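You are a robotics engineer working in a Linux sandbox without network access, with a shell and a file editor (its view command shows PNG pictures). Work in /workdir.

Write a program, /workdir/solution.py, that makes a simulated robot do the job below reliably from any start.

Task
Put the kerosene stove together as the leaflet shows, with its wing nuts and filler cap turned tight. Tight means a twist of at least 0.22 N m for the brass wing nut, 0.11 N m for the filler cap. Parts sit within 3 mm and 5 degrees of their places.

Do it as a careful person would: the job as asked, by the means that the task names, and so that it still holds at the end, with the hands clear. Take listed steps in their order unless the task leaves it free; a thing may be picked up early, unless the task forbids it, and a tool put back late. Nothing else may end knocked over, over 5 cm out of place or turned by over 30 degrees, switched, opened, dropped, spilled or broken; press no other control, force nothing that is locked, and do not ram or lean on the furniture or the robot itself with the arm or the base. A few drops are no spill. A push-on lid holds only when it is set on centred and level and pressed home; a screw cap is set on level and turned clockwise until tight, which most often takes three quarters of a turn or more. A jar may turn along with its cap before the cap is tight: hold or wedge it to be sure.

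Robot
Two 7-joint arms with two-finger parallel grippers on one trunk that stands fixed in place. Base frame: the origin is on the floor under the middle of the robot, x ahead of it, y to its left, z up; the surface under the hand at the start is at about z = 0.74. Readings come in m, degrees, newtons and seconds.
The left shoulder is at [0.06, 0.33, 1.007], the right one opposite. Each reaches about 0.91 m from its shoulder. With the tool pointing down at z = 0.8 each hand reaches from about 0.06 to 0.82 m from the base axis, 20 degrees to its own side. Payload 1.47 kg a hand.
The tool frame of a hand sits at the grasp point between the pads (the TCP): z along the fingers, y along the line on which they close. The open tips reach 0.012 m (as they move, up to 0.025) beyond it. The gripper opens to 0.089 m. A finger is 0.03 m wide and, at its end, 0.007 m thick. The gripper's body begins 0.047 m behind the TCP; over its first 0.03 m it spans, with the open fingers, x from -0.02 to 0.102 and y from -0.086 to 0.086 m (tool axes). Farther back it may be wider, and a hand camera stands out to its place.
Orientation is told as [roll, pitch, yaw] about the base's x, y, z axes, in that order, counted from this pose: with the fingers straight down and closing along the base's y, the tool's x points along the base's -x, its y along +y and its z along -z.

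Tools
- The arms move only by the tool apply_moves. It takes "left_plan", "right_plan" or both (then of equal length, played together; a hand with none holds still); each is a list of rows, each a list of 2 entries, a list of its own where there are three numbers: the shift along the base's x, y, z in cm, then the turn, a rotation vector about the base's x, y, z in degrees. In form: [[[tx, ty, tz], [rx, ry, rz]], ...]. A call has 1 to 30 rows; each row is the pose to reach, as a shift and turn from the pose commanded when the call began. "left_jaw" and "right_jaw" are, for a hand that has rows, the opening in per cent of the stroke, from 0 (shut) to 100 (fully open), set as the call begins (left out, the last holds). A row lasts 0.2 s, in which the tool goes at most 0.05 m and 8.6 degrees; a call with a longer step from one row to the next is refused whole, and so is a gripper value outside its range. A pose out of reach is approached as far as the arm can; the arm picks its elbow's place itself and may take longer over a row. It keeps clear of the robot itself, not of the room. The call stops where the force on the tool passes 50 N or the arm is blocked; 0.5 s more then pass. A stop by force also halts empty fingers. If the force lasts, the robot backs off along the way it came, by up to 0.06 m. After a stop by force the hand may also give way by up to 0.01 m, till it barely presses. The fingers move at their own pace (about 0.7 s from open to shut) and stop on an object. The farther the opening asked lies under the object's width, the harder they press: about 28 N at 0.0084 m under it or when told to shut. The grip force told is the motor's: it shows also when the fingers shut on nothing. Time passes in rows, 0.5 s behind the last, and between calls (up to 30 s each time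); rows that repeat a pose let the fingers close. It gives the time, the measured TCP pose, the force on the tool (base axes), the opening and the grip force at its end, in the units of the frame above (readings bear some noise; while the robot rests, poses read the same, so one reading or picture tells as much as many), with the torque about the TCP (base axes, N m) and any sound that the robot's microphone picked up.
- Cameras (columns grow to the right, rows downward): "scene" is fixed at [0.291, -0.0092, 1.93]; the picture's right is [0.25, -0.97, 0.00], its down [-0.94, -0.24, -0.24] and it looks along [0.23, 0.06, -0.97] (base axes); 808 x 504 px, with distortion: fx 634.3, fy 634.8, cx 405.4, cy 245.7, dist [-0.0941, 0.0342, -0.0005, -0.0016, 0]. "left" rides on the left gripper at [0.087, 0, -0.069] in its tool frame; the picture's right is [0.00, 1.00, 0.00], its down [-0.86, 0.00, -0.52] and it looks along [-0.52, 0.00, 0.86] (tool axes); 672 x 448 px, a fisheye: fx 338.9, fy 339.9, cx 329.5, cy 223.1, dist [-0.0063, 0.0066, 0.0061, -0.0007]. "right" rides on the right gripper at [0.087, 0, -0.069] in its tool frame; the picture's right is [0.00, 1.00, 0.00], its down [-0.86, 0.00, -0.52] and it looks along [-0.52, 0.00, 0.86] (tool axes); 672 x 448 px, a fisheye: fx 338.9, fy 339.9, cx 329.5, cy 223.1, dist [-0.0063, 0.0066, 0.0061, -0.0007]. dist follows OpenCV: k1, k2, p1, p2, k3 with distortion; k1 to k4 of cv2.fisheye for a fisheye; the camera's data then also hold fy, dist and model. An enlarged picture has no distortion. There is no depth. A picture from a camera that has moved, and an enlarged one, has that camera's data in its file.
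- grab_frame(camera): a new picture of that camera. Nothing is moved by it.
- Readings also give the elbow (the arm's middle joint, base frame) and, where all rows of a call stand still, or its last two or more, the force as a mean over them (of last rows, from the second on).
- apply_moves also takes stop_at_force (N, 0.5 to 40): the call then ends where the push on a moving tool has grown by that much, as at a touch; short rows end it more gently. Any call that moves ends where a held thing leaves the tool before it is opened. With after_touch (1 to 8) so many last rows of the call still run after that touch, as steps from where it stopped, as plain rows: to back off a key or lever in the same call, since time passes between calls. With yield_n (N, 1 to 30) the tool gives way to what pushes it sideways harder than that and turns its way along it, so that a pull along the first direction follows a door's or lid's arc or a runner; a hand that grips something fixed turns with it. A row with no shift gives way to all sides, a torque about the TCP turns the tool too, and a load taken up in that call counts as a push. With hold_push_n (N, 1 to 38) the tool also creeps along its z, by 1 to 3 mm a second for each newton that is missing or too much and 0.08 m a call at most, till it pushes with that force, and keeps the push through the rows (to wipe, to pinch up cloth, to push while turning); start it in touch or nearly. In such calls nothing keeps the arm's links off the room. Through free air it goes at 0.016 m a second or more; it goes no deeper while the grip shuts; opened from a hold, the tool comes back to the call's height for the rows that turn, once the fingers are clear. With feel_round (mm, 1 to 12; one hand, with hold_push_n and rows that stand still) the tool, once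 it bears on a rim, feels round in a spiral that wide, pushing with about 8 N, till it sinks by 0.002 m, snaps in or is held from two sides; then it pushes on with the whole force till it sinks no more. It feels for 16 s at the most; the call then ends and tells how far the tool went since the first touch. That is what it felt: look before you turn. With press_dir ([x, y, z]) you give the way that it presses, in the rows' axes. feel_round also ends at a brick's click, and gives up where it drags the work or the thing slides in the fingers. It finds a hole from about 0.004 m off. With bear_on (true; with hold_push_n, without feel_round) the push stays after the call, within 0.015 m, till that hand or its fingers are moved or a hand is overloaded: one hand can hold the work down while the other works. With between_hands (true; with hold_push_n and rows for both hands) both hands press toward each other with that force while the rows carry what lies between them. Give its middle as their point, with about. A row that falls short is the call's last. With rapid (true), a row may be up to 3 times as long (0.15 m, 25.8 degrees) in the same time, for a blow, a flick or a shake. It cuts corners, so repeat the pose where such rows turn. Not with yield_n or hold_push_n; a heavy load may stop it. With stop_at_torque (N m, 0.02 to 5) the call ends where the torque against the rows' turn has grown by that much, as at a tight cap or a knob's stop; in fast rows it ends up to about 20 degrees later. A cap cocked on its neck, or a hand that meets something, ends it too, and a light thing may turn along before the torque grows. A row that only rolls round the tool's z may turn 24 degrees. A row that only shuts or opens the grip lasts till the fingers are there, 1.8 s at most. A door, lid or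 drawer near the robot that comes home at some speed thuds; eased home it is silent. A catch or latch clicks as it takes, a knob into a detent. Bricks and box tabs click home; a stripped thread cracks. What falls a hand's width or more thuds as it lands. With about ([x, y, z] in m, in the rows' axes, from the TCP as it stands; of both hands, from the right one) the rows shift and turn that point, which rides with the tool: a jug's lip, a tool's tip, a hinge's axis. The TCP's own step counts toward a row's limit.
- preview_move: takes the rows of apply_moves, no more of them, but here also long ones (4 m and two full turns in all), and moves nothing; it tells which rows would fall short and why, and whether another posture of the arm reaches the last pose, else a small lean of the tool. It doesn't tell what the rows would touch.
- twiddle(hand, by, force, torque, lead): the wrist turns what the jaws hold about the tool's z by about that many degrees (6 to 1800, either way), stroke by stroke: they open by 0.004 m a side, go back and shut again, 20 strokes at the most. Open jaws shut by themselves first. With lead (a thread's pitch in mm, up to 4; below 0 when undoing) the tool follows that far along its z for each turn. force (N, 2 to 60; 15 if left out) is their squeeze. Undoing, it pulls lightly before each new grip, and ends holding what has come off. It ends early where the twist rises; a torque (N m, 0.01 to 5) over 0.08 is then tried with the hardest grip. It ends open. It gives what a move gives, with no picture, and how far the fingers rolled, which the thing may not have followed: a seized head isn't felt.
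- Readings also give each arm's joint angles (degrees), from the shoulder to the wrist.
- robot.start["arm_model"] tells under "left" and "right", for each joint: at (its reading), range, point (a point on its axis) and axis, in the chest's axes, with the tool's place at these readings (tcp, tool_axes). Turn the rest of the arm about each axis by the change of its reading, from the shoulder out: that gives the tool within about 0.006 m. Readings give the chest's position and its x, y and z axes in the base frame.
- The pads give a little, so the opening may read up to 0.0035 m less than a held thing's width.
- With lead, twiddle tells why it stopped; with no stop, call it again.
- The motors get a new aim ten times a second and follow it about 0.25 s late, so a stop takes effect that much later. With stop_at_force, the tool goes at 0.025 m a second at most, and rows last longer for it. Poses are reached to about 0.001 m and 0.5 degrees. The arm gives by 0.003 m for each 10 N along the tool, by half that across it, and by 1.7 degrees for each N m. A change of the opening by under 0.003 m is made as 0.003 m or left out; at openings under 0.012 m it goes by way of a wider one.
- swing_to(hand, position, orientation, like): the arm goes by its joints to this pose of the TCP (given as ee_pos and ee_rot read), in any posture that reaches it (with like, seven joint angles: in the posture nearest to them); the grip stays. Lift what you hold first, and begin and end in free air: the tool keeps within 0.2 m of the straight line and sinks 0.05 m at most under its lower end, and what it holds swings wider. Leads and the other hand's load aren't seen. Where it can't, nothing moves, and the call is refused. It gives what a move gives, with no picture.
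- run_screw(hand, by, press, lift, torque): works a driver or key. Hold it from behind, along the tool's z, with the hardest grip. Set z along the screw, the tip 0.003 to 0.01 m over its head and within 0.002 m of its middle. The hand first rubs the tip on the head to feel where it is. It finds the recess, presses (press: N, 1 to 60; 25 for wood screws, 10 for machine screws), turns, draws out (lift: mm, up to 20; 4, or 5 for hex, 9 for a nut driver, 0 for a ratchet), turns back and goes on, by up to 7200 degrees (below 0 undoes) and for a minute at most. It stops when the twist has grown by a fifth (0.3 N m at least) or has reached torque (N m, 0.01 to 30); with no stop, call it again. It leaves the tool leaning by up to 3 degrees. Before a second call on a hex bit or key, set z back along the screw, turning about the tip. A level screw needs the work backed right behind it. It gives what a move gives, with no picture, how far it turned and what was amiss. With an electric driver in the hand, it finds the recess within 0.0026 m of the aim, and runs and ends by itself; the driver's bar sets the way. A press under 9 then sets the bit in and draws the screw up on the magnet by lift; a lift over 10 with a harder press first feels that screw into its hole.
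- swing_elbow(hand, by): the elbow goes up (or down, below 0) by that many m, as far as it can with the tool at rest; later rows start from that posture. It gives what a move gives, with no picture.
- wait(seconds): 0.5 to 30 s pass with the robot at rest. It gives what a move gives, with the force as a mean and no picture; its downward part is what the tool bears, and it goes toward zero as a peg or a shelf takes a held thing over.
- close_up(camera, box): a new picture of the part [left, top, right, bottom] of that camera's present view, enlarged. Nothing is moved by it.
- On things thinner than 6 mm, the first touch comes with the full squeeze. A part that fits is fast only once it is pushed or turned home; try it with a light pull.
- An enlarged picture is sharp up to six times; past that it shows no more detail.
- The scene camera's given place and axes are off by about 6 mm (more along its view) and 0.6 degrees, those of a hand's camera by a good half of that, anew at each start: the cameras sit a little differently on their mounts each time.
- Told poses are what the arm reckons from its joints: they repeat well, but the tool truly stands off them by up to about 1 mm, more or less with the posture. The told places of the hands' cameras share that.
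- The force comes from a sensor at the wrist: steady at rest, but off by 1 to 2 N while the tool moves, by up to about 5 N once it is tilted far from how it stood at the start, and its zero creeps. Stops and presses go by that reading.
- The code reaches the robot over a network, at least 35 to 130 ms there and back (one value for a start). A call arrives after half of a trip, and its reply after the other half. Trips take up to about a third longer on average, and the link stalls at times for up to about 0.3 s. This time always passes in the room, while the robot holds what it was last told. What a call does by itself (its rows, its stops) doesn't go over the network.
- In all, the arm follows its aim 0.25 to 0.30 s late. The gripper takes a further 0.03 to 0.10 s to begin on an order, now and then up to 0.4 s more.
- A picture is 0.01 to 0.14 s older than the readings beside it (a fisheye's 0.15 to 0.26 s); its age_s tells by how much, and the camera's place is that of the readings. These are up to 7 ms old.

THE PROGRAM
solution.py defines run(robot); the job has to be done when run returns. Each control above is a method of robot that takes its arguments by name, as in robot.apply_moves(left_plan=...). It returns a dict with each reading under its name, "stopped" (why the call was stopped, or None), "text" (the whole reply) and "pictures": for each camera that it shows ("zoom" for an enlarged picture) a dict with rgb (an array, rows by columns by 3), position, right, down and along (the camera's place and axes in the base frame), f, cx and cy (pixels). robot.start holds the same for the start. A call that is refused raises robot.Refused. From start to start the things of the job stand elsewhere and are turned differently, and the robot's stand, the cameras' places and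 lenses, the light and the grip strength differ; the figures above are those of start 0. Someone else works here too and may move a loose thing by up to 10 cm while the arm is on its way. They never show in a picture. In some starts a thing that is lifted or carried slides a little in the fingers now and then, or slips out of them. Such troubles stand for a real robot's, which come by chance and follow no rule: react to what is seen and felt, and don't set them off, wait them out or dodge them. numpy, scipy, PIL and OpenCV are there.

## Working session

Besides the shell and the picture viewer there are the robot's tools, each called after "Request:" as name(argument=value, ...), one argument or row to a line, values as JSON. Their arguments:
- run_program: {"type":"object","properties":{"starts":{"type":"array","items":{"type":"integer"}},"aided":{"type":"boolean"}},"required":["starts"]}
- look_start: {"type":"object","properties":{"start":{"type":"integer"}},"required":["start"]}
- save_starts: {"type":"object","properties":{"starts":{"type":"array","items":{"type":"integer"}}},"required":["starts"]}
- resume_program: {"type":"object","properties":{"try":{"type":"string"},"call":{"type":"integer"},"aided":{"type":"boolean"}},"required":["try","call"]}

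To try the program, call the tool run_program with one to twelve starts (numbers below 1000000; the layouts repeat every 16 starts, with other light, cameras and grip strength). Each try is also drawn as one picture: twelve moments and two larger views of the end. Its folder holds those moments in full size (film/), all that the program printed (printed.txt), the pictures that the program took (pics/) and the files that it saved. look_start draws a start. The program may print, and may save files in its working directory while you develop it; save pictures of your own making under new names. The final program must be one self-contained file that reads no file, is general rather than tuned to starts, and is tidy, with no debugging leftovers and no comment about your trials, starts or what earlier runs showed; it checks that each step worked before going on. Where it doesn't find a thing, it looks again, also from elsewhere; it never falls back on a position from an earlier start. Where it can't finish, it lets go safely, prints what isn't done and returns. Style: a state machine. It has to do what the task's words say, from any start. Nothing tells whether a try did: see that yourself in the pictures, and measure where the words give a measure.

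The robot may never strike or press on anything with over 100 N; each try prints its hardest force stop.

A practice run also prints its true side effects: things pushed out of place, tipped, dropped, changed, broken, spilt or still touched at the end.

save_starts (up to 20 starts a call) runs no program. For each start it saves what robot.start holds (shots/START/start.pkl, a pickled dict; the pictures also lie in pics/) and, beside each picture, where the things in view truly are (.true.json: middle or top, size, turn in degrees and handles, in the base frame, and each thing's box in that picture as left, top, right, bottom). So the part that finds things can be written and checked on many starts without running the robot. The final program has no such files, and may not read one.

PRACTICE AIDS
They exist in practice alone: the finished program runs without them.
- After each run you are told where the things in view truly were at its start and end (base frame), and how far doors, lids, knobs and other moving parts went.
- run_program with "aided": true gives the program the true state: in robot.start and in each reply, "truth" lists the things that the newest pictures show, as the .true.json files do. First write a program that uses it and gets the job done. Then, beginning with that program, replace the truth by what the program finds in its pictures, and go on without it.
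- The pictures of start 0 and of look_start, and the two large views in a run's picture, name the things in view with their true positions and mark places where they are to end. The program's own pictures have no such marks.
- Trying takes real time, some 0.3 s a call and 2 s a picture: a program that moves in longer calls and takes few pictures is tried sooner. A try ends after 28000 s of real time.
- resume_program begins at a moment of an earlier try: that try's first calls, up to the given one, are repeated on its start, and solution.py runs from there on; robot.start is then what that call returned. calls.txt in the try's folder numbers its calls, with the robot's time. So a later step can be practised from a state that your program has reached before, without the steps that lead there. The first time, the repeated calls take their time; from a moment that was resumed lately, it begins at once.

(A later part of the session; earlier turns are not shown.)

```bash
cd /workdir && ls src dev bak && wc -l src/* && cat src/a_geometry.py src/b_parts.py
```

```text
bak:
src_031
src_ctx10_start
src_ctx5
src_ctx7
src_ctx8a
src_ctx9_start

dev:
ba.py
build.sh
cal.py
cal2.py
cal33.pk
cal34.pk
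cal35.pk
cal36.pk
cal38.pk
cal39.pk
cal40.pk
cal43.pk
cal44.pk
cal45.pk
cal46.pk
cal47.pk
col.py
dbg.pk
dbg1.py
det.py
e1.py
e10.py
e11.py
e12.py
e13.py
e14.py
e15.py
e16.py
e17.py
e18.py
e2.py
e20.py
e21.py
e22.py
e23.py
e24.py
e25.py
e3.py
e4.py
e5.py
e6.py
e7.py
e8.py
e9.py
ed.py
fitdip.py
fitprof.py
fitw.py
fitw2.py
gv.py
hooks.py
kin.py
last.sh
lay.py
lay2.py
layout0.pk
layout1.pk
layout10.pk
layout11.pk
layout2.pk
layout3.pk
layout33.pk
layout34.pk
layout35.pk
layout36.pk
layout38.pk
layout39.pk
layout4.pk
layout40.pk
layout43.pk
layout44.pk
layout45.pk
layout46.pk
layout47.pk
layout5.pk
layout6.pk
layout7.pk
layout8.pk
layout9.pk
lib.py
m1.txt
m2.txt
map.py
mock.py
mont.py
nuts.py
o.png
old_task.py
pecks.py
pk.py
pv.py
rv.py
seg.sh
st.py
sv.py
t.py
t1.py
t2.py
t5.py
things_030_start5.pk
things_031_start33.pk
things_031_start34.pk
things_031_start35.pk
things_031_start36.pk
things_031_start38.pk
things_031_start39.pk
things_031_start40.pk
things_031_start43.pk
things_031_start44.pk
things_031_start45.pk
things_031_start46.pk
things_031_start47.pk
top.py
tw.py
vis.py
xlib.py

src:
a_geometry.py
b_parts.py
c_vision.py
d_arm.py
e_bench.py
f_planner.py
g_task.py
   326 src/a_geometry.py
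   309 src/b_parts.py
   415 src/c_vision.py
   223 src/d_arm.py
   159 src/e_bench.py
   299 src/f_planner.py
   537 src/g_task.py
  2268 total
"""Puts the kerosene stove together with a two-armed robot.

The hand cameras find every part by its colour and then fit its edges to a model of it. A small planner
chooses hand, grip and path. A state machine works through the leaflet and checks each step before the next.
Lengths are in metres (in the shape tables in millimetres), angles in degrees, poses are 4 x 4 matrices.
"""
import copy
import functools
import itertools
import math
from dataclasses import dataclass, replace
from enum import Enum

import cv2
import numpy as np
from scipy.spatial.transform import Rotation

MM = 0.001
TABLE = 0.74


class Trouble(Exception):
    """A step did not work out; the text says why."""


# ---------------------------------------------------------------------------------------------- geometry

def frame(position=(0, 0, 0), roll=0.0, pitch=0.0, yaw=0.0):
    """The pose, or the stack of poses, at a position and turned about the base's x, y and z in that order."""
    angles = np.stack(np.broadcast_arrays(roll, pitch, yaw), -1)
    shape = np.broadcast_shapes(angles.shape, np.shape(position))[:-1]
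    pose = np.zeros(shape + (4, 4))
    turns = Rotation.from_euler("xyz", angles.reshape(-1, 3), degrees=True).as_matrix()
    pose[..., :3, :3] = turns.reshape(angles.shape + (3,))
    pose[..., :3, 3] = position
    pose[..., 3, 3] = 1
    return pose


def twist(vector):
    """The pose that shifts by vector[:3] and turns by the rotation vector vector[3:]."""
    pose = np.eye(4)
    pose[:3, :3] = cv2.Rodrigues(np.radians(np.asarray(vector[3:], float)))[0]
    pose[:3, 3] = vector[:3]
    return pose


def shifted(pose, x=0.0, y=0.0, z=0.0):
    """The pose moved along the base's axes."""
    return frame((x, y, z)) @ pose


def carry(pose, points):
    return points @ np.swapaxes(pose[..., :3, :3], -1, -2) + pose[..., None, :3, 3]


def step_between(start, end):
    """The shift and the rotation vector, in the base's axes, that lead from one pose to another."""
    turn = Rotation.from_matrix(end[..., :3, :3] @ np.swapaxes(start[..., :3, :3], -1, -2))
    return end[..., :3, 3] - start[..., :3, 3], turn.as_rotvec(degrees=True)


def length(vectors):
    return np.linalg.norm(vectors, axis=-1)


def unit(vectors):
    return vectors / np.maximum(length(vectors), 1e-12)[..., None]


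def dot(a, b):
    return (a * b).sum(-1)


def wrap(angle, period=360.0):
    return (angle + period / 2) % period - period / 2


def bearing(vector):
    return np.degrees(np.arctan2(vector[..., 1], vector[..., 0]))


def polar(radius, angle):
    return radius * math.cos(math.radians(angle)), radius * math.sin(math.radians(angle))


def around(point, half):
    """The corners of a level square about the point."""
    return point[:2] - half, point[:2] + half


def lean(pose):
    """The angle between a pose's z axis and the base's."""
    return math.degrees(math.acos(np.clip(pose[2, 2], -1, 1)))


inverse = np.linalg.inv
FINGERS_DOWN = frame(pitch=180)


def tool_pose(position, roll=0.0, pitch=0.0, yaw=0.0):
    return frame(position, roll, pitch, yaw) @ FINGERS_DOWN


def tool_angles(pose):
    return Rotation.from_matrix((pose @ FINGERS_DOWN)[..., :3, :3]).as_euler("xyz", degrees=True)


def span(low, high, step):
    return np.linspace(low, high, max(2, math.ceil(abs(high - low) / step) + 1))


class Tube:
    """An upright hollow or solid cylinder."""

    def __init__(self, outer, inner, low, high, at=(0, 0)):
        self.outer, self.inner, self.low, self.high = np.array([outer, inner, low, high]) * MM
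        self.at = np.array(at) * MM

    def distance(self, points):
        radius = np.hypot(points[..., 0] - self.at[0], points[..., 1] - self.at[1])
        across = np.maximum(radius - self.outer, self.inner - radius) if self.inner else radius - self.outer
        along = np.maximum(points[..., 2] - self.high, self.low - points[..., 2])
        return np.hypot(np.maximum(across, 0), np.maximum(along, 0)) + np.minimum(np.maximum(across, along), 0)

    def hides(self, points, rays, reach):
        """Whether the rays that leave the points meet the tube within their reach."""
        flat, way = points[:, :2] - self.at, rays[:, :2]
        square = np.maximum(dot(way, way), 1e-12)
        nearest = -dot(flat, way) / square
        miss = dot(flat, flat) - nearest ** 2 * square
        outer = np.sqrt(np.maximum((self.outer - 0.3 * MM) ** 2 - miss, 0) / square)
        inner = np.sqrt(np.maximum((self.inner + 0.3 * MM) ** 2 - miss, 0) / square) * (self.inner > 0)
        rise = np.where(np.abs(rays[:, 2]) < 1e-9, 1e-9, rays[:, 2])
        levels = (np.array([[self.low + 0.2 * MM], [self.high - 0.2 * MM]]) - points[:, 2]) / rise
        first, last = np.maximum(levels.min(0), MM), np.minimum(levels.max(0), reach)
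        return ((np.minimum(last, nearest - inner) > np.maximum(first, nearest - outer))
                | (np.minimum(last, nearest + outer) > np.maximum(first, nearest + inner)))

    def skin(self, step):
        rings = [(self.outer, z) for z in span(self.low, self.high, step)]
        rings += [(r, z) for r in span(self.inner, self.outer, step)[:-1] for z in (self.low, self.high)]
        return np.array([(*(self.at + polar(r, angle)), z) for r, z in rings
                         for angle in np.linspace(0, 360, int(6.3 * r / step) + 6, endpoint=False)])


class Box:
    """A box given by its extents, turned about z."""

    def __init__(self, xs, ys, zs, yaw=0):
        extents = np.sort(np.array([xs, ys, zs]) * MM)
        self.half = (extents[:, 1] - extents[:, 0]) / 2
        self.pose = frame(yaw=yaw) @ frame(extents.mean(1))

    def local(self, points):
        return (points - self.pose[:3, 3]) @ self.pose[:3, :3]

    def distance(self, points):
        beyond = np.abs(self.local(points)) - self.half
        return length(np.maximum(beyond, 0)) + np.minimum(beyond.max(-1), 0)

    def hides(self, points, rays, reach):
        start, way = self.local(points), rays @ self.pose[:3, :3]
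        way = np.where(np.abs(way) < 1e-9, 1e-9, way)
        walls = np.stack([(sign * (self.half - 0.3 * MM) - start) / way for sign in (-1, 1)])
        return np.minimum(walls.max(0).min(1), reach) > np.maximum(walls.min(0).max(1), MM)

    def skin(self, step):
        grid = np.array(list(itertools.product(*(span(-half, half, step) for half in self.half))))
        return carry(self.pose, grid[(np.abs(grid) > self.half - 1e-9).any(1)])


def circle(radius, z, at=(0, 0)):
    """An edge, as sample points with their tangents."""
    angles = np.linspace(0, 2 * np.pi, int(24 + 1.1 * radius), endpoint=False)
    cos, sin = np.cos(angles), np.sin(angles)
    points = np.stack([at[0] + radius * cos, at[1] + radius * sin, z + 0 * cos], 1) * MM
    return np.hstack([points, np.stack([-sin, cos, 0 * cos], 1)])


def polyline(*corners, yaw=0, step=3.0):
    """An edge, as sample points with their tangents."""
    corners = carry(frame(yaw=yaw), np.array(corners, float))
    return np.array([np.r_[(a + (b - a) * share) * MM, unit(b - a)] for a, b in zip(corners, corners[1:])
                     for count in [math.ceil(length(b - a) / step)] for share in (np.arange(count) + 0.5) / count])


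class Flank:
    """The side of a cylinder or cone, whose outline depends on where it is seen from."""

    def __init__(self, radii, heights, at=(0, 0)):
        shares = np.linspace(0, 1, 4 + int(abs(heights[1] - heights[0]) / 4))[:, None]
        self.radii = (radii[0] + (radii[1] - radii[0]) * shares) * MM
        self.heights = (heights[0] + (heights[1] - heights[0]) * shares) * MM
        self.slope = (radii[1] - radii[0]) / (heights[1] - heights[0])
        self.at = np.array(at) * MM

    def outline(self, eye):
        offset = eye[:2] - self.at
        cosine = (self.radii[0, 0] + self.slope * (eye[2] - self.heights[0, 0])) / max(length(offset), 1e-9)
        if abs(cosine) > 0.9:
            return np.zeros((0, 6))
        edges = []
        for side in (-1, 1):
            out = np.array(polar(1, bearing(offset) + side * math.degrees(math.acos(cosine))))
            tangent = np.tile(unit(np.r_[self.slope * out, 1]), (len(self.radii), 1))
            edges.append(np.hstack([self.at + self.radii * out, self.heights, tangent]))
        return np.vstack(edges)


class Shoulder:
    """The round corner between two flanks, given by three points of the profile; it shows where it is the outline."""

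    def __init__(self, *profile):
        self.slopes = np.diff(profile, axis=0)
        self.edge = circle(*profile[1])

    def outline(self, eye):
        sight = eye - self.edge[:, :3]
        outward = dot(unit(self.edge[:, :2]), sight[:, :2])
        below, above = (outward * rise - sight[:, 2] * run for run, rise in self.slopes)
        return self.edge[below * above < 0]


def lathe(*profile):
    """The flanks and shoulders of a round part, from its profile as pairs of radius and height."""
    flanks = [Flank((a[0], b[0]), (a[1] + 1, b[1] - 1)) for a, b in zip(profile, profile[1:]) if b[1] - a[1] > 5]
    return flanks + [Shoulder(*corner) for corner in zip(profile, profile[1:], profile[2:])]


class Shape:
    """Solids, for what a thing fills and hides, and edges, for what a camera sees of it.

    It looks the same again after a turn about z by its period; a round shape has none. It is found by its heart.
    """

    def __init__(self, solids, edges=(), flanks=(), period=None, step=7 * MM, heart=None):
        self.solids, self.flanks, self.period = solids, flanks, period
        self.edges = np.vstack([np.zeros((0, 6)), *edges])
        self.skin = np.vstack([solid.skin(step) for solid in solids])
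        self.radius = length(self.skin[:, :2]).max()
        self.bounds = self.skin.min(0), self.skin.max(0)
        self.middle = np.mean(self.bounds, 0)
        self.heart = np.array([0, 0, heart or self.middle[2]])
        self.reach = length(self.skin - self.middle).max()


@dataclass(eq=False)
class Thing:
    kind: str
    shape: Shape
    pose: np.ndarray

    @property
    def position(self):
        return self.pose[:3, 3]

    @property
    def middle(self):
        return self.pose[:3, :3] @ self.shape.middle + self.position

    @property
    def standing(self):
        return lean(self.pose) < 45

    @property
    def spot(self):
        """The level frame on the table under the heart; a lying thing's top points along its x."""
        heart = self.pose[:3, :3] @ self.shape.heart + self.position
        return frame((*heart[:2], TABLE), yaw=bearing(self.pose[:3, 2 if abs(self.pose[2, 2]) < 0.9 else 0]))

    @property
    def top(self):
        return self.pose[:3, 2] * self.shape.bounds[1][2] + self.position

    @property
    def skin(self):
        return carry(self.pose, self.shape.skin)

    @property
    def edges(self):
        return carry(self.pose, self.shape.edges[:, :3])

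    def at(self, pose):
        return Thing(self.kind, self.shape, pose)

    def extent(self, margin):
        """The lowest and the highest corner of an upright box round the thing."""
        half = np.abs(self.pose[:3, :3]) @ (self.shape.bounds[1] - self.shape.middle) + margin
        return self.middle - half, self.middle + half

    def distance(self, points, within=0.05):
        """How far the points are from the thing, told up to a limit."""
        local = (points - self.position) @ self.pose[:3, :3]
        near = ((local > self.shape.bounds[0] - within) & (local < self.shape.bounds[1] + within)).all(-1)
        distances = np.full(near.shape, within)
        if near.any():
            local = local[near]
            distances[near] = np.minimum(within, np.min([solid.distance(local) for solid in self.shape.solids], 0))
        return distances

    def hides(self, points, rays, reach):
        inward = inverse(self.pose)
        points, rays = carry(inward, points), rays @ inward[:3, :3].T
        return np.any([solid.hides(points, rays, reach) for solid in self.shape.solids], 0)

    def joined(self, parts):
        """The thing with the parts on it, as one thing to look at."""
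        parts = [part.at(inverse(self.pose) @ part.pose) for part in parts]
        shape = copy.copy(self.shape)
        shape.solids = shape.solids + parts
        shape.edges = np.vstack([shape.edges] + [
            np.hstack([part.edges, part.shape.edges[:, 3:] @ part.pose[:3, :3].T]) for part in parts])
        return Thing(self.kind, shape, self.pose)


def hidden(points, eyes, blockers):
    """Whether one of the blockers stands between each point and its eye."""
    points, eyes = np.broadcast_arrays(points, eyes)
    rays, reach, blocked = unit(eyes - points), length(eyes - points), np.zeros(len(points), bool)
    for blocker in blockers:
        along = np.clip(dot(blocker.middle - points, rays), 0, reach)
        near = ~blocked & (length(points + along[:, None] * rays - blocker.middle) < 1.2 * blocker.shape.reach)
        if near.any():
            blocked[near] = blocker.hides(points[near], rays[near], reach[near])
    return blocked


# ------------------------------------------------------------------------------------------------- parts

WICK_TUBES = [polar(34, angle) for angle in range(0, 360, 60)]
POSTS = [polar(96, angle) for angle in (90, 210, 330)]
NECK = polar(93, -90)
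GAUGE_TUBE = polar(94.5, 30)
RACK_HOLES = [(x, 0, 8) for x in range(-90, 71, 32)]
BARS = range(0, 360, 72)


def sleeve(outer, height):
    return Shape([Tube(outer, outer - 3, 0, height)],
                 [circle(outer, height), circle(outer - 3, height), circle(outer, 0)],
                 [Flank((outer, outer), (4, height - 4))])


def wing(yaw):
    profile = [(6.5, 9.3), (7.5, 15), (10, 17.5), (13, 18), (16, 16.5), (17, 13), (15, 8.5), (7.5, 3)]
    return [polyline(*[(x, y, z) for x, z in profile], yaw=yaw, step=1.5) for y in (-1.7, 1.7)]


SHAPES = {
    "tank": Shape(
        [Tube(114, 0, 0, 60), Tube(36, 0, 60, 91), Tube(64, 41, 91, 98.2), Tube(53.9, 48.8, 98, 106.2),
         Tube(27, 0, 91, 98.2), Tube(19, 0, 98, 110.2), Tube(10.4, 8.7, 60, 76.2, NECK),
         Tube(6.6, 4.4, 60, 84.2, GAUGE_TUBE)]
        + [Tube(7.3, 5.3, 60, 101.2, at) for at in WICK_TUBES]
        + [tube for at in POSTS for tube in (Tube(7, 0, 60, 190, at), Tube(3, 0, 190, 211, at))],
        [circle(19, 110.2), circle(22.05, 98.2), circle(27, 98.2), circle(41, 98.2), circle(48.8, 106.2),
         circle(53.9, 106.2), circle(64, 98.2)]
        + [circle(radius, 101.2, at) for at in WICK_TUBES for radius in (5.3, 7.3)]
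        + [circle(radius, 76.2, NECK) for radius in (8.7, 10.4)]
        + [circle(radius, 84.2, GAUGE_TUBE) for radius in (4.4, 6.6)]
        + [edge for at in POSTS for edge in (circle(7, 190, at), circle(2.2, 211, at))],
        [flank for at in POSTS for flank in (Flank((7, 7), (110, 186), at), Flank((3, 3), (193, 209), at))],
        period=360),
    "rack": Shape(
        [Box((-120, 120), (-25, 25), (0, 32))],
        [polyline((-120, -25, z), (120, -25, z), (120, 25, z), (-120, 25, z), (-120, -25, z)) for z in (0, 32)],
        period=180),
    "wick": Shape([Tube(3.9, 0, 2, 58.5), Tube(3, 0, 0, 60)], [circle(4, 51.3)],
                  lathe((0, 0), (3, 0), (4, 2.2), (4, 51.3)) + lathe((3.85, 51.3), (3.85, 59.15), (0, 60))),
    "dipstick": Shape(
        [Tube(3, 0, 2.7, 33.5), Tube(1.5, 0, 0, 2.7), Tube(7.4, 0, 36.5, 48.2), Tube(5, 0, 33.5, 51)], [circle(5, 51)],
        lathe((0, 0), (1.5, 0), (3, 2.7), (3, 33.5)) + lathe((0, 33.5), (5.5, 33.5), (7.5, 36.5), (7.5, 48.2), (5, 51)),
        step=4 * MM, heart=42.25 * MM),
    "cap": Shape([Tube(15.4, 11.5, 0, 16.5), Tube(14.7, 0, 14, 17)], [circle(11.5, 0), circle(15.45, 0), circle(14.75, 17)],
                 lathe((15.45, 0), (15.45, 16.3), (14.75, 17))),
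    "narrow sleeve": sleeve(26, 68),
    "wide sleeve": sleeve(46, 78),
    "chimney": sleeve(60, 84),
    "spreader": Shape([Tube(22, 0, 0, 6), Tube(28, 0, 6, 9), Tube(7.5, 0, 9, 28)],
                      [circle(28, 9), circle(28, 6)], [Flank((7.5, 7.5), (16, 25))]),
    "plate": Shape(
        [Tube(120.5, 62.2, 0, 2.5), Tube(120.5, 117.5, 0, 12)],
        [circle(120.5, 12), circle(117.5, 12), circle(120.5, 0), circle(62.2, 2.5)]
        + [circle(4, 2.5, at) for at in POSTS], period=120),
    "nut": Shape(
        [Tube(7, 3.15, 0, 9), Box((6, 17), (-1.7, 1.7), (7, 17)), Box((6, 17), (-1.7, 1.7), (7, 17), 180)],
        [circle(7.5, 0), circle(6.8, 9.3), circle(3.35, 9.3), *wing(0), *wing(180)],
        lathe((7.5, 0), (6.8, 9.3)), period=180, step=4 * MM),
    "pan ring": Shape(
        [Tube(60, 54, 0, 6), Tube(72, 54, 6, 10)]
        + [box for yaw in BARS for box in (Box((34, 101), (-3, 3), (29, 41), yaw),
                                           Box((56, 70), (-3, 3), (10, 29), yaw))],
        [circle(72, 10), circle(54, 10)]
        + [polyline((36, y, z), (99, y, z), yaw=yaw, step=5) for yaw in BARS for y in (-3, 3) for z in (29, 41)],
        period=72),
}


def fingertip(opening):
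    """How far the fingertips reach beyond the TCP; the fingers swing on links."""
    return math.sqrt(0.055 ** 2 - (0.035465 - (0.089 - opening) / 2) ** 2) - 0.030039


def hand_shape(opening):
    """The hand with its camera, in the tool frame."""
    return hand_with_gap(round(2 * opening / MM) / 2)


@functools.cache
def hand_with_gap(gap):
    half, tip = gap / 2, fingertip(gap * MM) / MM
    fingers = [box for side in (-1, 1) for box in (
        Box((-15, 15), (side * half, side * (half + 7)), (tip - 42, tip)),
        Box((-11, 11), (side * (half + 7), side * (half + 13.5)), (tip - 42, tip - 9)),
        Box((-15, 15), (side * (half - 10), side * (half + 19)), (tip - 58, tip - 38)),
        Box((-8, 8), (side * half, side * min(half + 50, 87)), (-95, tip - 52)))]
    body = [Box((-28, 32), (-51, 51), (-150, -45)), Box((-58, -28), (-20, 20), (-120, -80)),
            Box((92, 112), (-18, 18), (-102, -62)), Box((70, 92), (-18, 18), (-102, -74)),
            Box((30, 80), (-5, 5), (-135, -100)), Tube(48, 0, -290, -150)]
    shape = Shape(fingers + body, step=22 * MM)
    front = np.vstack([box.skin(9 * MM) for box in fingers[2::4] + fingers[3::4] + body[:4]])
    skin = np.vstack([shape.skin[shape.skin[:, 2] < -0.1], front[front[:, 2] > -0.1]]
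                     + [box.skin(6 * MM) for box in fingers[0::4] + fingers[1::4]])
    shape.skin = skin[np.min([solid.distance(skin) for solid in shape.solids], 0) > -MM]
    shape.solids = fingers + body[:1]
    return shape


LOOSE = 4.5 * MM


@dataclass
class Grip:
    """A way to hold a part: the tool's pose in the part's frame and the part's width there, give or take tolerance.

    The hand comes down from lift above, with the jaws at opening, goes the last bit, thrust, along its fingers,
    and feels up to sink farther for the table. It carries the part at a share of its usual pace, or draws it along
    the table, and opens by play to let go.
    """
    pose: np.ndarray
    width: float
    opening: float
    cost: float = 0.0
    lift: float = 0.095
    thrust: float = 0.0
    sink: float = 0.0
    tolerance: float = LOOSE
    pace: float = 1.0
    draws: bool = False
    play: float = 8 * MM

    @property
    def release(self):
        return max(self.width + self.play, 13 * MM)

    def turned(self, yaw):
        return replace(self, pose=frame(yaw=yaw) @ self.pose)


def pinches(point, depth, width, opening, pitches=(0, 10, -10, 20, -20, 30, -30), base=np.eye(4), cost=0.0, **manner):
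    """Grips on a point, closing along y, with the lowest corner of the fingertips depth under it (all in mm)."""
    grips = []
    for pitch, yaw in itertools.product(pitches, (0, 180)):
        cos, sin = polar(1, abs(pitch))
        inward = min(15, depth / max(2 * sin, 1e-9))
        upward = (depth - inward * sin) / cos
        pad = np.array([np.sign(pitch) * (inward - 15), 0, fingertip(width * MM) / MM - upward])
        pose = base @ tool_pose(np.array(point) * MM, 0, pitch, yaw) @ frame(-pad * MM)
        grips.append(Grip(pose, width * MM, opening * MM, cost + abs(pitch) / 7, **manner))
    return grips


def resting(kind, slant):
    """The pose of a part that touches the table, relative to its spot, when its top leans by slant toward x."""
    pose = frame(pitch=slant) @ frame(yaw=90 * (kind == "nut" and slant > 0)) @ frame(-SHAPES[kind].heart)
    return shifted(pose, z=-carry(pose, SHAPES[kind].skin)[:, 2].min())


ANY_TURN = range(0, 360, 15)


@dataclass
class Lie:
    """A way for a part to rest, and the grips for it, each also after the turns about the part's axis.

    A fallen part is righted: let go on the table at that slant, it tips on to its foot, or to its side first.
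    """
    slant: float
    grips: list = ()
    turns: range = (0,)
    righted: float = None
    on_table: bool = True


def lying(kind, slant, height, depth, width, righted=None):
    """The lie of a small part on its side, to be pinched at a height on its axis."""
    pose = resting(kind, slant)
    point = carry(pose, np.array([[0, 0, height * MM]]))[0] / MM
    return Lie(slant, pinches(point, depth, width, width + 13, (35, 45, 25, 55, 0, 15, -15, -30, -45), inverse(pose),
                              sink=2 * MM * (point[2] - depth < 1)), righted=righted)


def toppled(kind, grips):
    """The lie of a sleeve on its side: the grips at its rim serve to right it, those at both its ends to turn it."""
    radius, height = SHAPES[kind].radius / MM, SHAPES[kind].bounds[1][2] / MM
    return Lie(90, grips + pinches((0, 0, 2 * radius - 6), 10, height, 89, (0, 15, -15),
                                   inverse(resting(kind, 90)) @ frame(yaw=90)), righted=10)


STEEP = (-40, -30, -50, 40, 30, 50)
LIES = {
    "tank": [Lie(0)],
    "rack": [Lie(0)],
    "wick": [Lie(0, pinches((0, 0, 56), 10, 8, 22, (0, 10, -10, 20, -20)), ANY_TURN[:12], on_table=False),
             lying("wick", 90, 52, 3.4, 8)],
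    "dipstick": [lying("dipstick", 83.5, 42.25, 6.7, 15)],
    "cap": [Lie(0, pinches((0, 0, 11), 7, 30.4, 44, (0,)) + pinches((0, 0, 11), 9, 30.4, 44, (20, -20, 40, -40), cost=3),
                ANY_TURN[:12]),
            lying("cap", 90, 8.5, 9, 30.4, righted=20),
            replace(lying("cap", 180, 8.5, 7, 30.4, righted=95), turns=ANY_TURN)],
    "narrow sleeve": [Lie(0, pinches((0, 0, 58), 12, 52, 70), ANY_TURN[:12]),
                      toppled("narrow sleeve", pinches((0, 0, 52), 18, 52, 70, STEEP))],
    "spreader": [Lie(0, pinches((0, 0, 22), 9, 15, 34), ANY_TURN[:12]), lying("spreader", 137, 7.5, 10, 56, righted=50)],
    "wide sleeve": [Lie(0, pinches((0, 43.2, 73), 5, 5.7, 22), ANY_TURN),
                    toppled("wide sleeve", pinches((0, 43.8, 74), 7, 4.5, 20, STEEP, thrust=0.03))],
    "chimney": [Lie(0, pinches((0, 57.5, 79), 5, 5, 22), ANY_TURN),
                toppled("chimney", pinches((0, 58, 80), 8, 4.5, 20, STEEP, thrust=0.03))],
    "plate": [Lie(0, pinches((0, 0, 1), 1, 57.65, 65, (0,), frame((0, -90 * MM, 0.7 * MM), roll=-1.2), sink=5 * MM,
                             tolerance=0.25 * MM, pace=0.5), range(0, 360, 20)),
              Lie(7.7, pinches((0, 0, 1), 1, 58.6, 80, (0,), frame((0, -93.5 * MM, -4.5 * MM), roll=-17), pace=0.7,
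                               play=14 * MM), range(0, 360, 20), on_table=False)],
    "nut": [Lie(0, pinches((0, 0, 5), 3, 14.5, 26) + pinches((0, 0, 13), 8, 34, 44, base=frame(yaw=90), cost=1.5)),
            lying("nut", 94, 13, 5.8, 34, righted=20), lying("nut", 120, 13, 3.4, 34, righted=33)],
    "pan ring": [Lie(0, pinches((53, 0, 36), 9, 6, 22, (0,)) + pinches((53, 0, 36), 11, 6, 22, (10, -10, 20, -20), cost=3),
                     BARS)],
}
LIES["dipstick"][0].grips += pinches((-11, 0, 7.5), 6.3, 15, 27, (0,), inverse(resting("dipstick", 83.5)), cost=2)
RACK_GRIPS = [grip for x in (0, -32, 32) for grip in pinches((x, 0, 24), 12, 50, 64, cost=abs(x) / 32, draws=True)]
RIM_GRIPS = [grip for aside in (0, 15, -15, 30, -30)
             for grip in pinches((0, 119, 8), 4, 5, 18, (0,), frame(yaw=aside - 90), abs(aside) / 8, draws=True)]
HANDLES = {NECK: (70, 6, 21, (0, 15, -15)), GAUGE_TUBE: (76, 10, 13, (0, 15, -15)),
           **{spot: (130, 20, 14, (50, -45)) for spot in POSTS}}


def lie_of(thing):
    return min(LIES[thing.kind], key=lambda lie: abs(lie.slant - lean(thing.pose)))


def is_propped(thing):
    return lie_of(thing) is LIES["plate"][1]


def propped(pose, side, slope):
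    """The plate's pose with its edge raised on one side, given as a bearing in its own frame."""
    pivot = frame(yaw=side) @ frame((-SHAPES["plate"].radius, 0, 0))
    return pose @ pivot @ frame(pitch=-slope) @ inverse(pivot)


@functools.cache
def handle_grips(spot):
    """The grips on one of the tank's upright stubs that the hand can come down to without meeting the tank."""
    height, depth, width, pitches = HANDLES[spot]
    tank, ways = Thing("tank", SHAPES["tank"], np.eye(4)), frame(np.outer(span(0, 0.13, 0.015), (0, 0, 1)))
    return [grip for base in frame(np.r_[spot, 0] * MM, yaw=np.arange(0, 180, 20))
            for grip in pinches((0, 0, height), depth, width, width + 20, pitches, base, lift=0.13, draws=True)
            if tank.distance(carry(ways @ grip.pose, hand_shape(grip.opening).skin)).min() > MM]


@dataclass
class Thread:
    """How a part is screwed down, with lengths in mm.

    When set on, it stands slack above its home. The fingertips work at tips above its foot, and the jaws change
    between shut and wide. A winged part is driven by its wings, which lie loosely between the jaws.
    """
    pitch: float
    slack: float
    tips: float
    shut: float
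    wide: float
    torque: float
    winged: bool

    @property
    def angle(self):
        """About how far the part has to be turned."""
        return 360 * self.slack / self.pitch


CAP_THREAD = Thread(2.0, 4.5, 4.0, 0, 42, 0.2, False)
NUT_THREAD = Thread(1.0, 6.5, 10.5, 8, 40, 0.34, True)


@dataclass(eq=False)
class Seat:
    """Where a part belongs on the tank, with heights in mm.

    Its foot is home at level. Counted from there, it is brought at hover, meets its guide at entry, is surely in
    the guide below inside, and is let go at drop or, without one, where it bears.
    """
    kind: str
    spot: tuple
    level: float
    hover: float
    entry: float
    inside: float
    drop: float = None
    yaws: range = ANY_TURN
    thread: Thread = None
    guide: str = "tank"

    @property
    def rest(self):
        """How far over its home the part is when the hand lets go."""
        return (self.thread.slack if self.thread else self.drop or 0) * MM

    def pose(self, yaw=0):
        return frame(np.array([*self.spot, self.level]) * MM, yaw=yaw)


MIDDLE = (0, 0)
LEAFLET = [
    *(Seat("wick", spot, 60, 62, 41, 30, drop=9) for spot in WICK_TUBES),
    Seat("dipstick", GAUGE_TUBE, 60, 45, 24, 14, drop=3),
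    Seat("cap", NECK, 62, 40, 14, 8, thread=CAP_THREAD),
    Seat("narrow sleeve", MIDDLE, 98.2, 40, 14, 3),
    Seat("spreader", MIDDLE, 160.2, 35, 6, 3),
    Seat("wide sleeve", MIDDLE, 98.2, 105, 71, 6.5, drop=5),
    Seat("chimney", MIDDLE, 98.2, 105, 78, 7, drop=6.5),
    Seat("plate", MIDDLE, 190, 42, 21, 3, yaws=range(0, 360, 120)),
    *(Seat("nut", spot, 192.5, 40, 18.5, 14, thread=NUT_THREAD) for spot in POSTS),
    Seat("pan ring", MIDDLE, 186.5, 50, 6, 3, yaws=range(-90, 270, 72), guide="plate"),
]
ON_THE_TABLE = Seat("any", MIDDLE, 0, 95, 0, 6)
```

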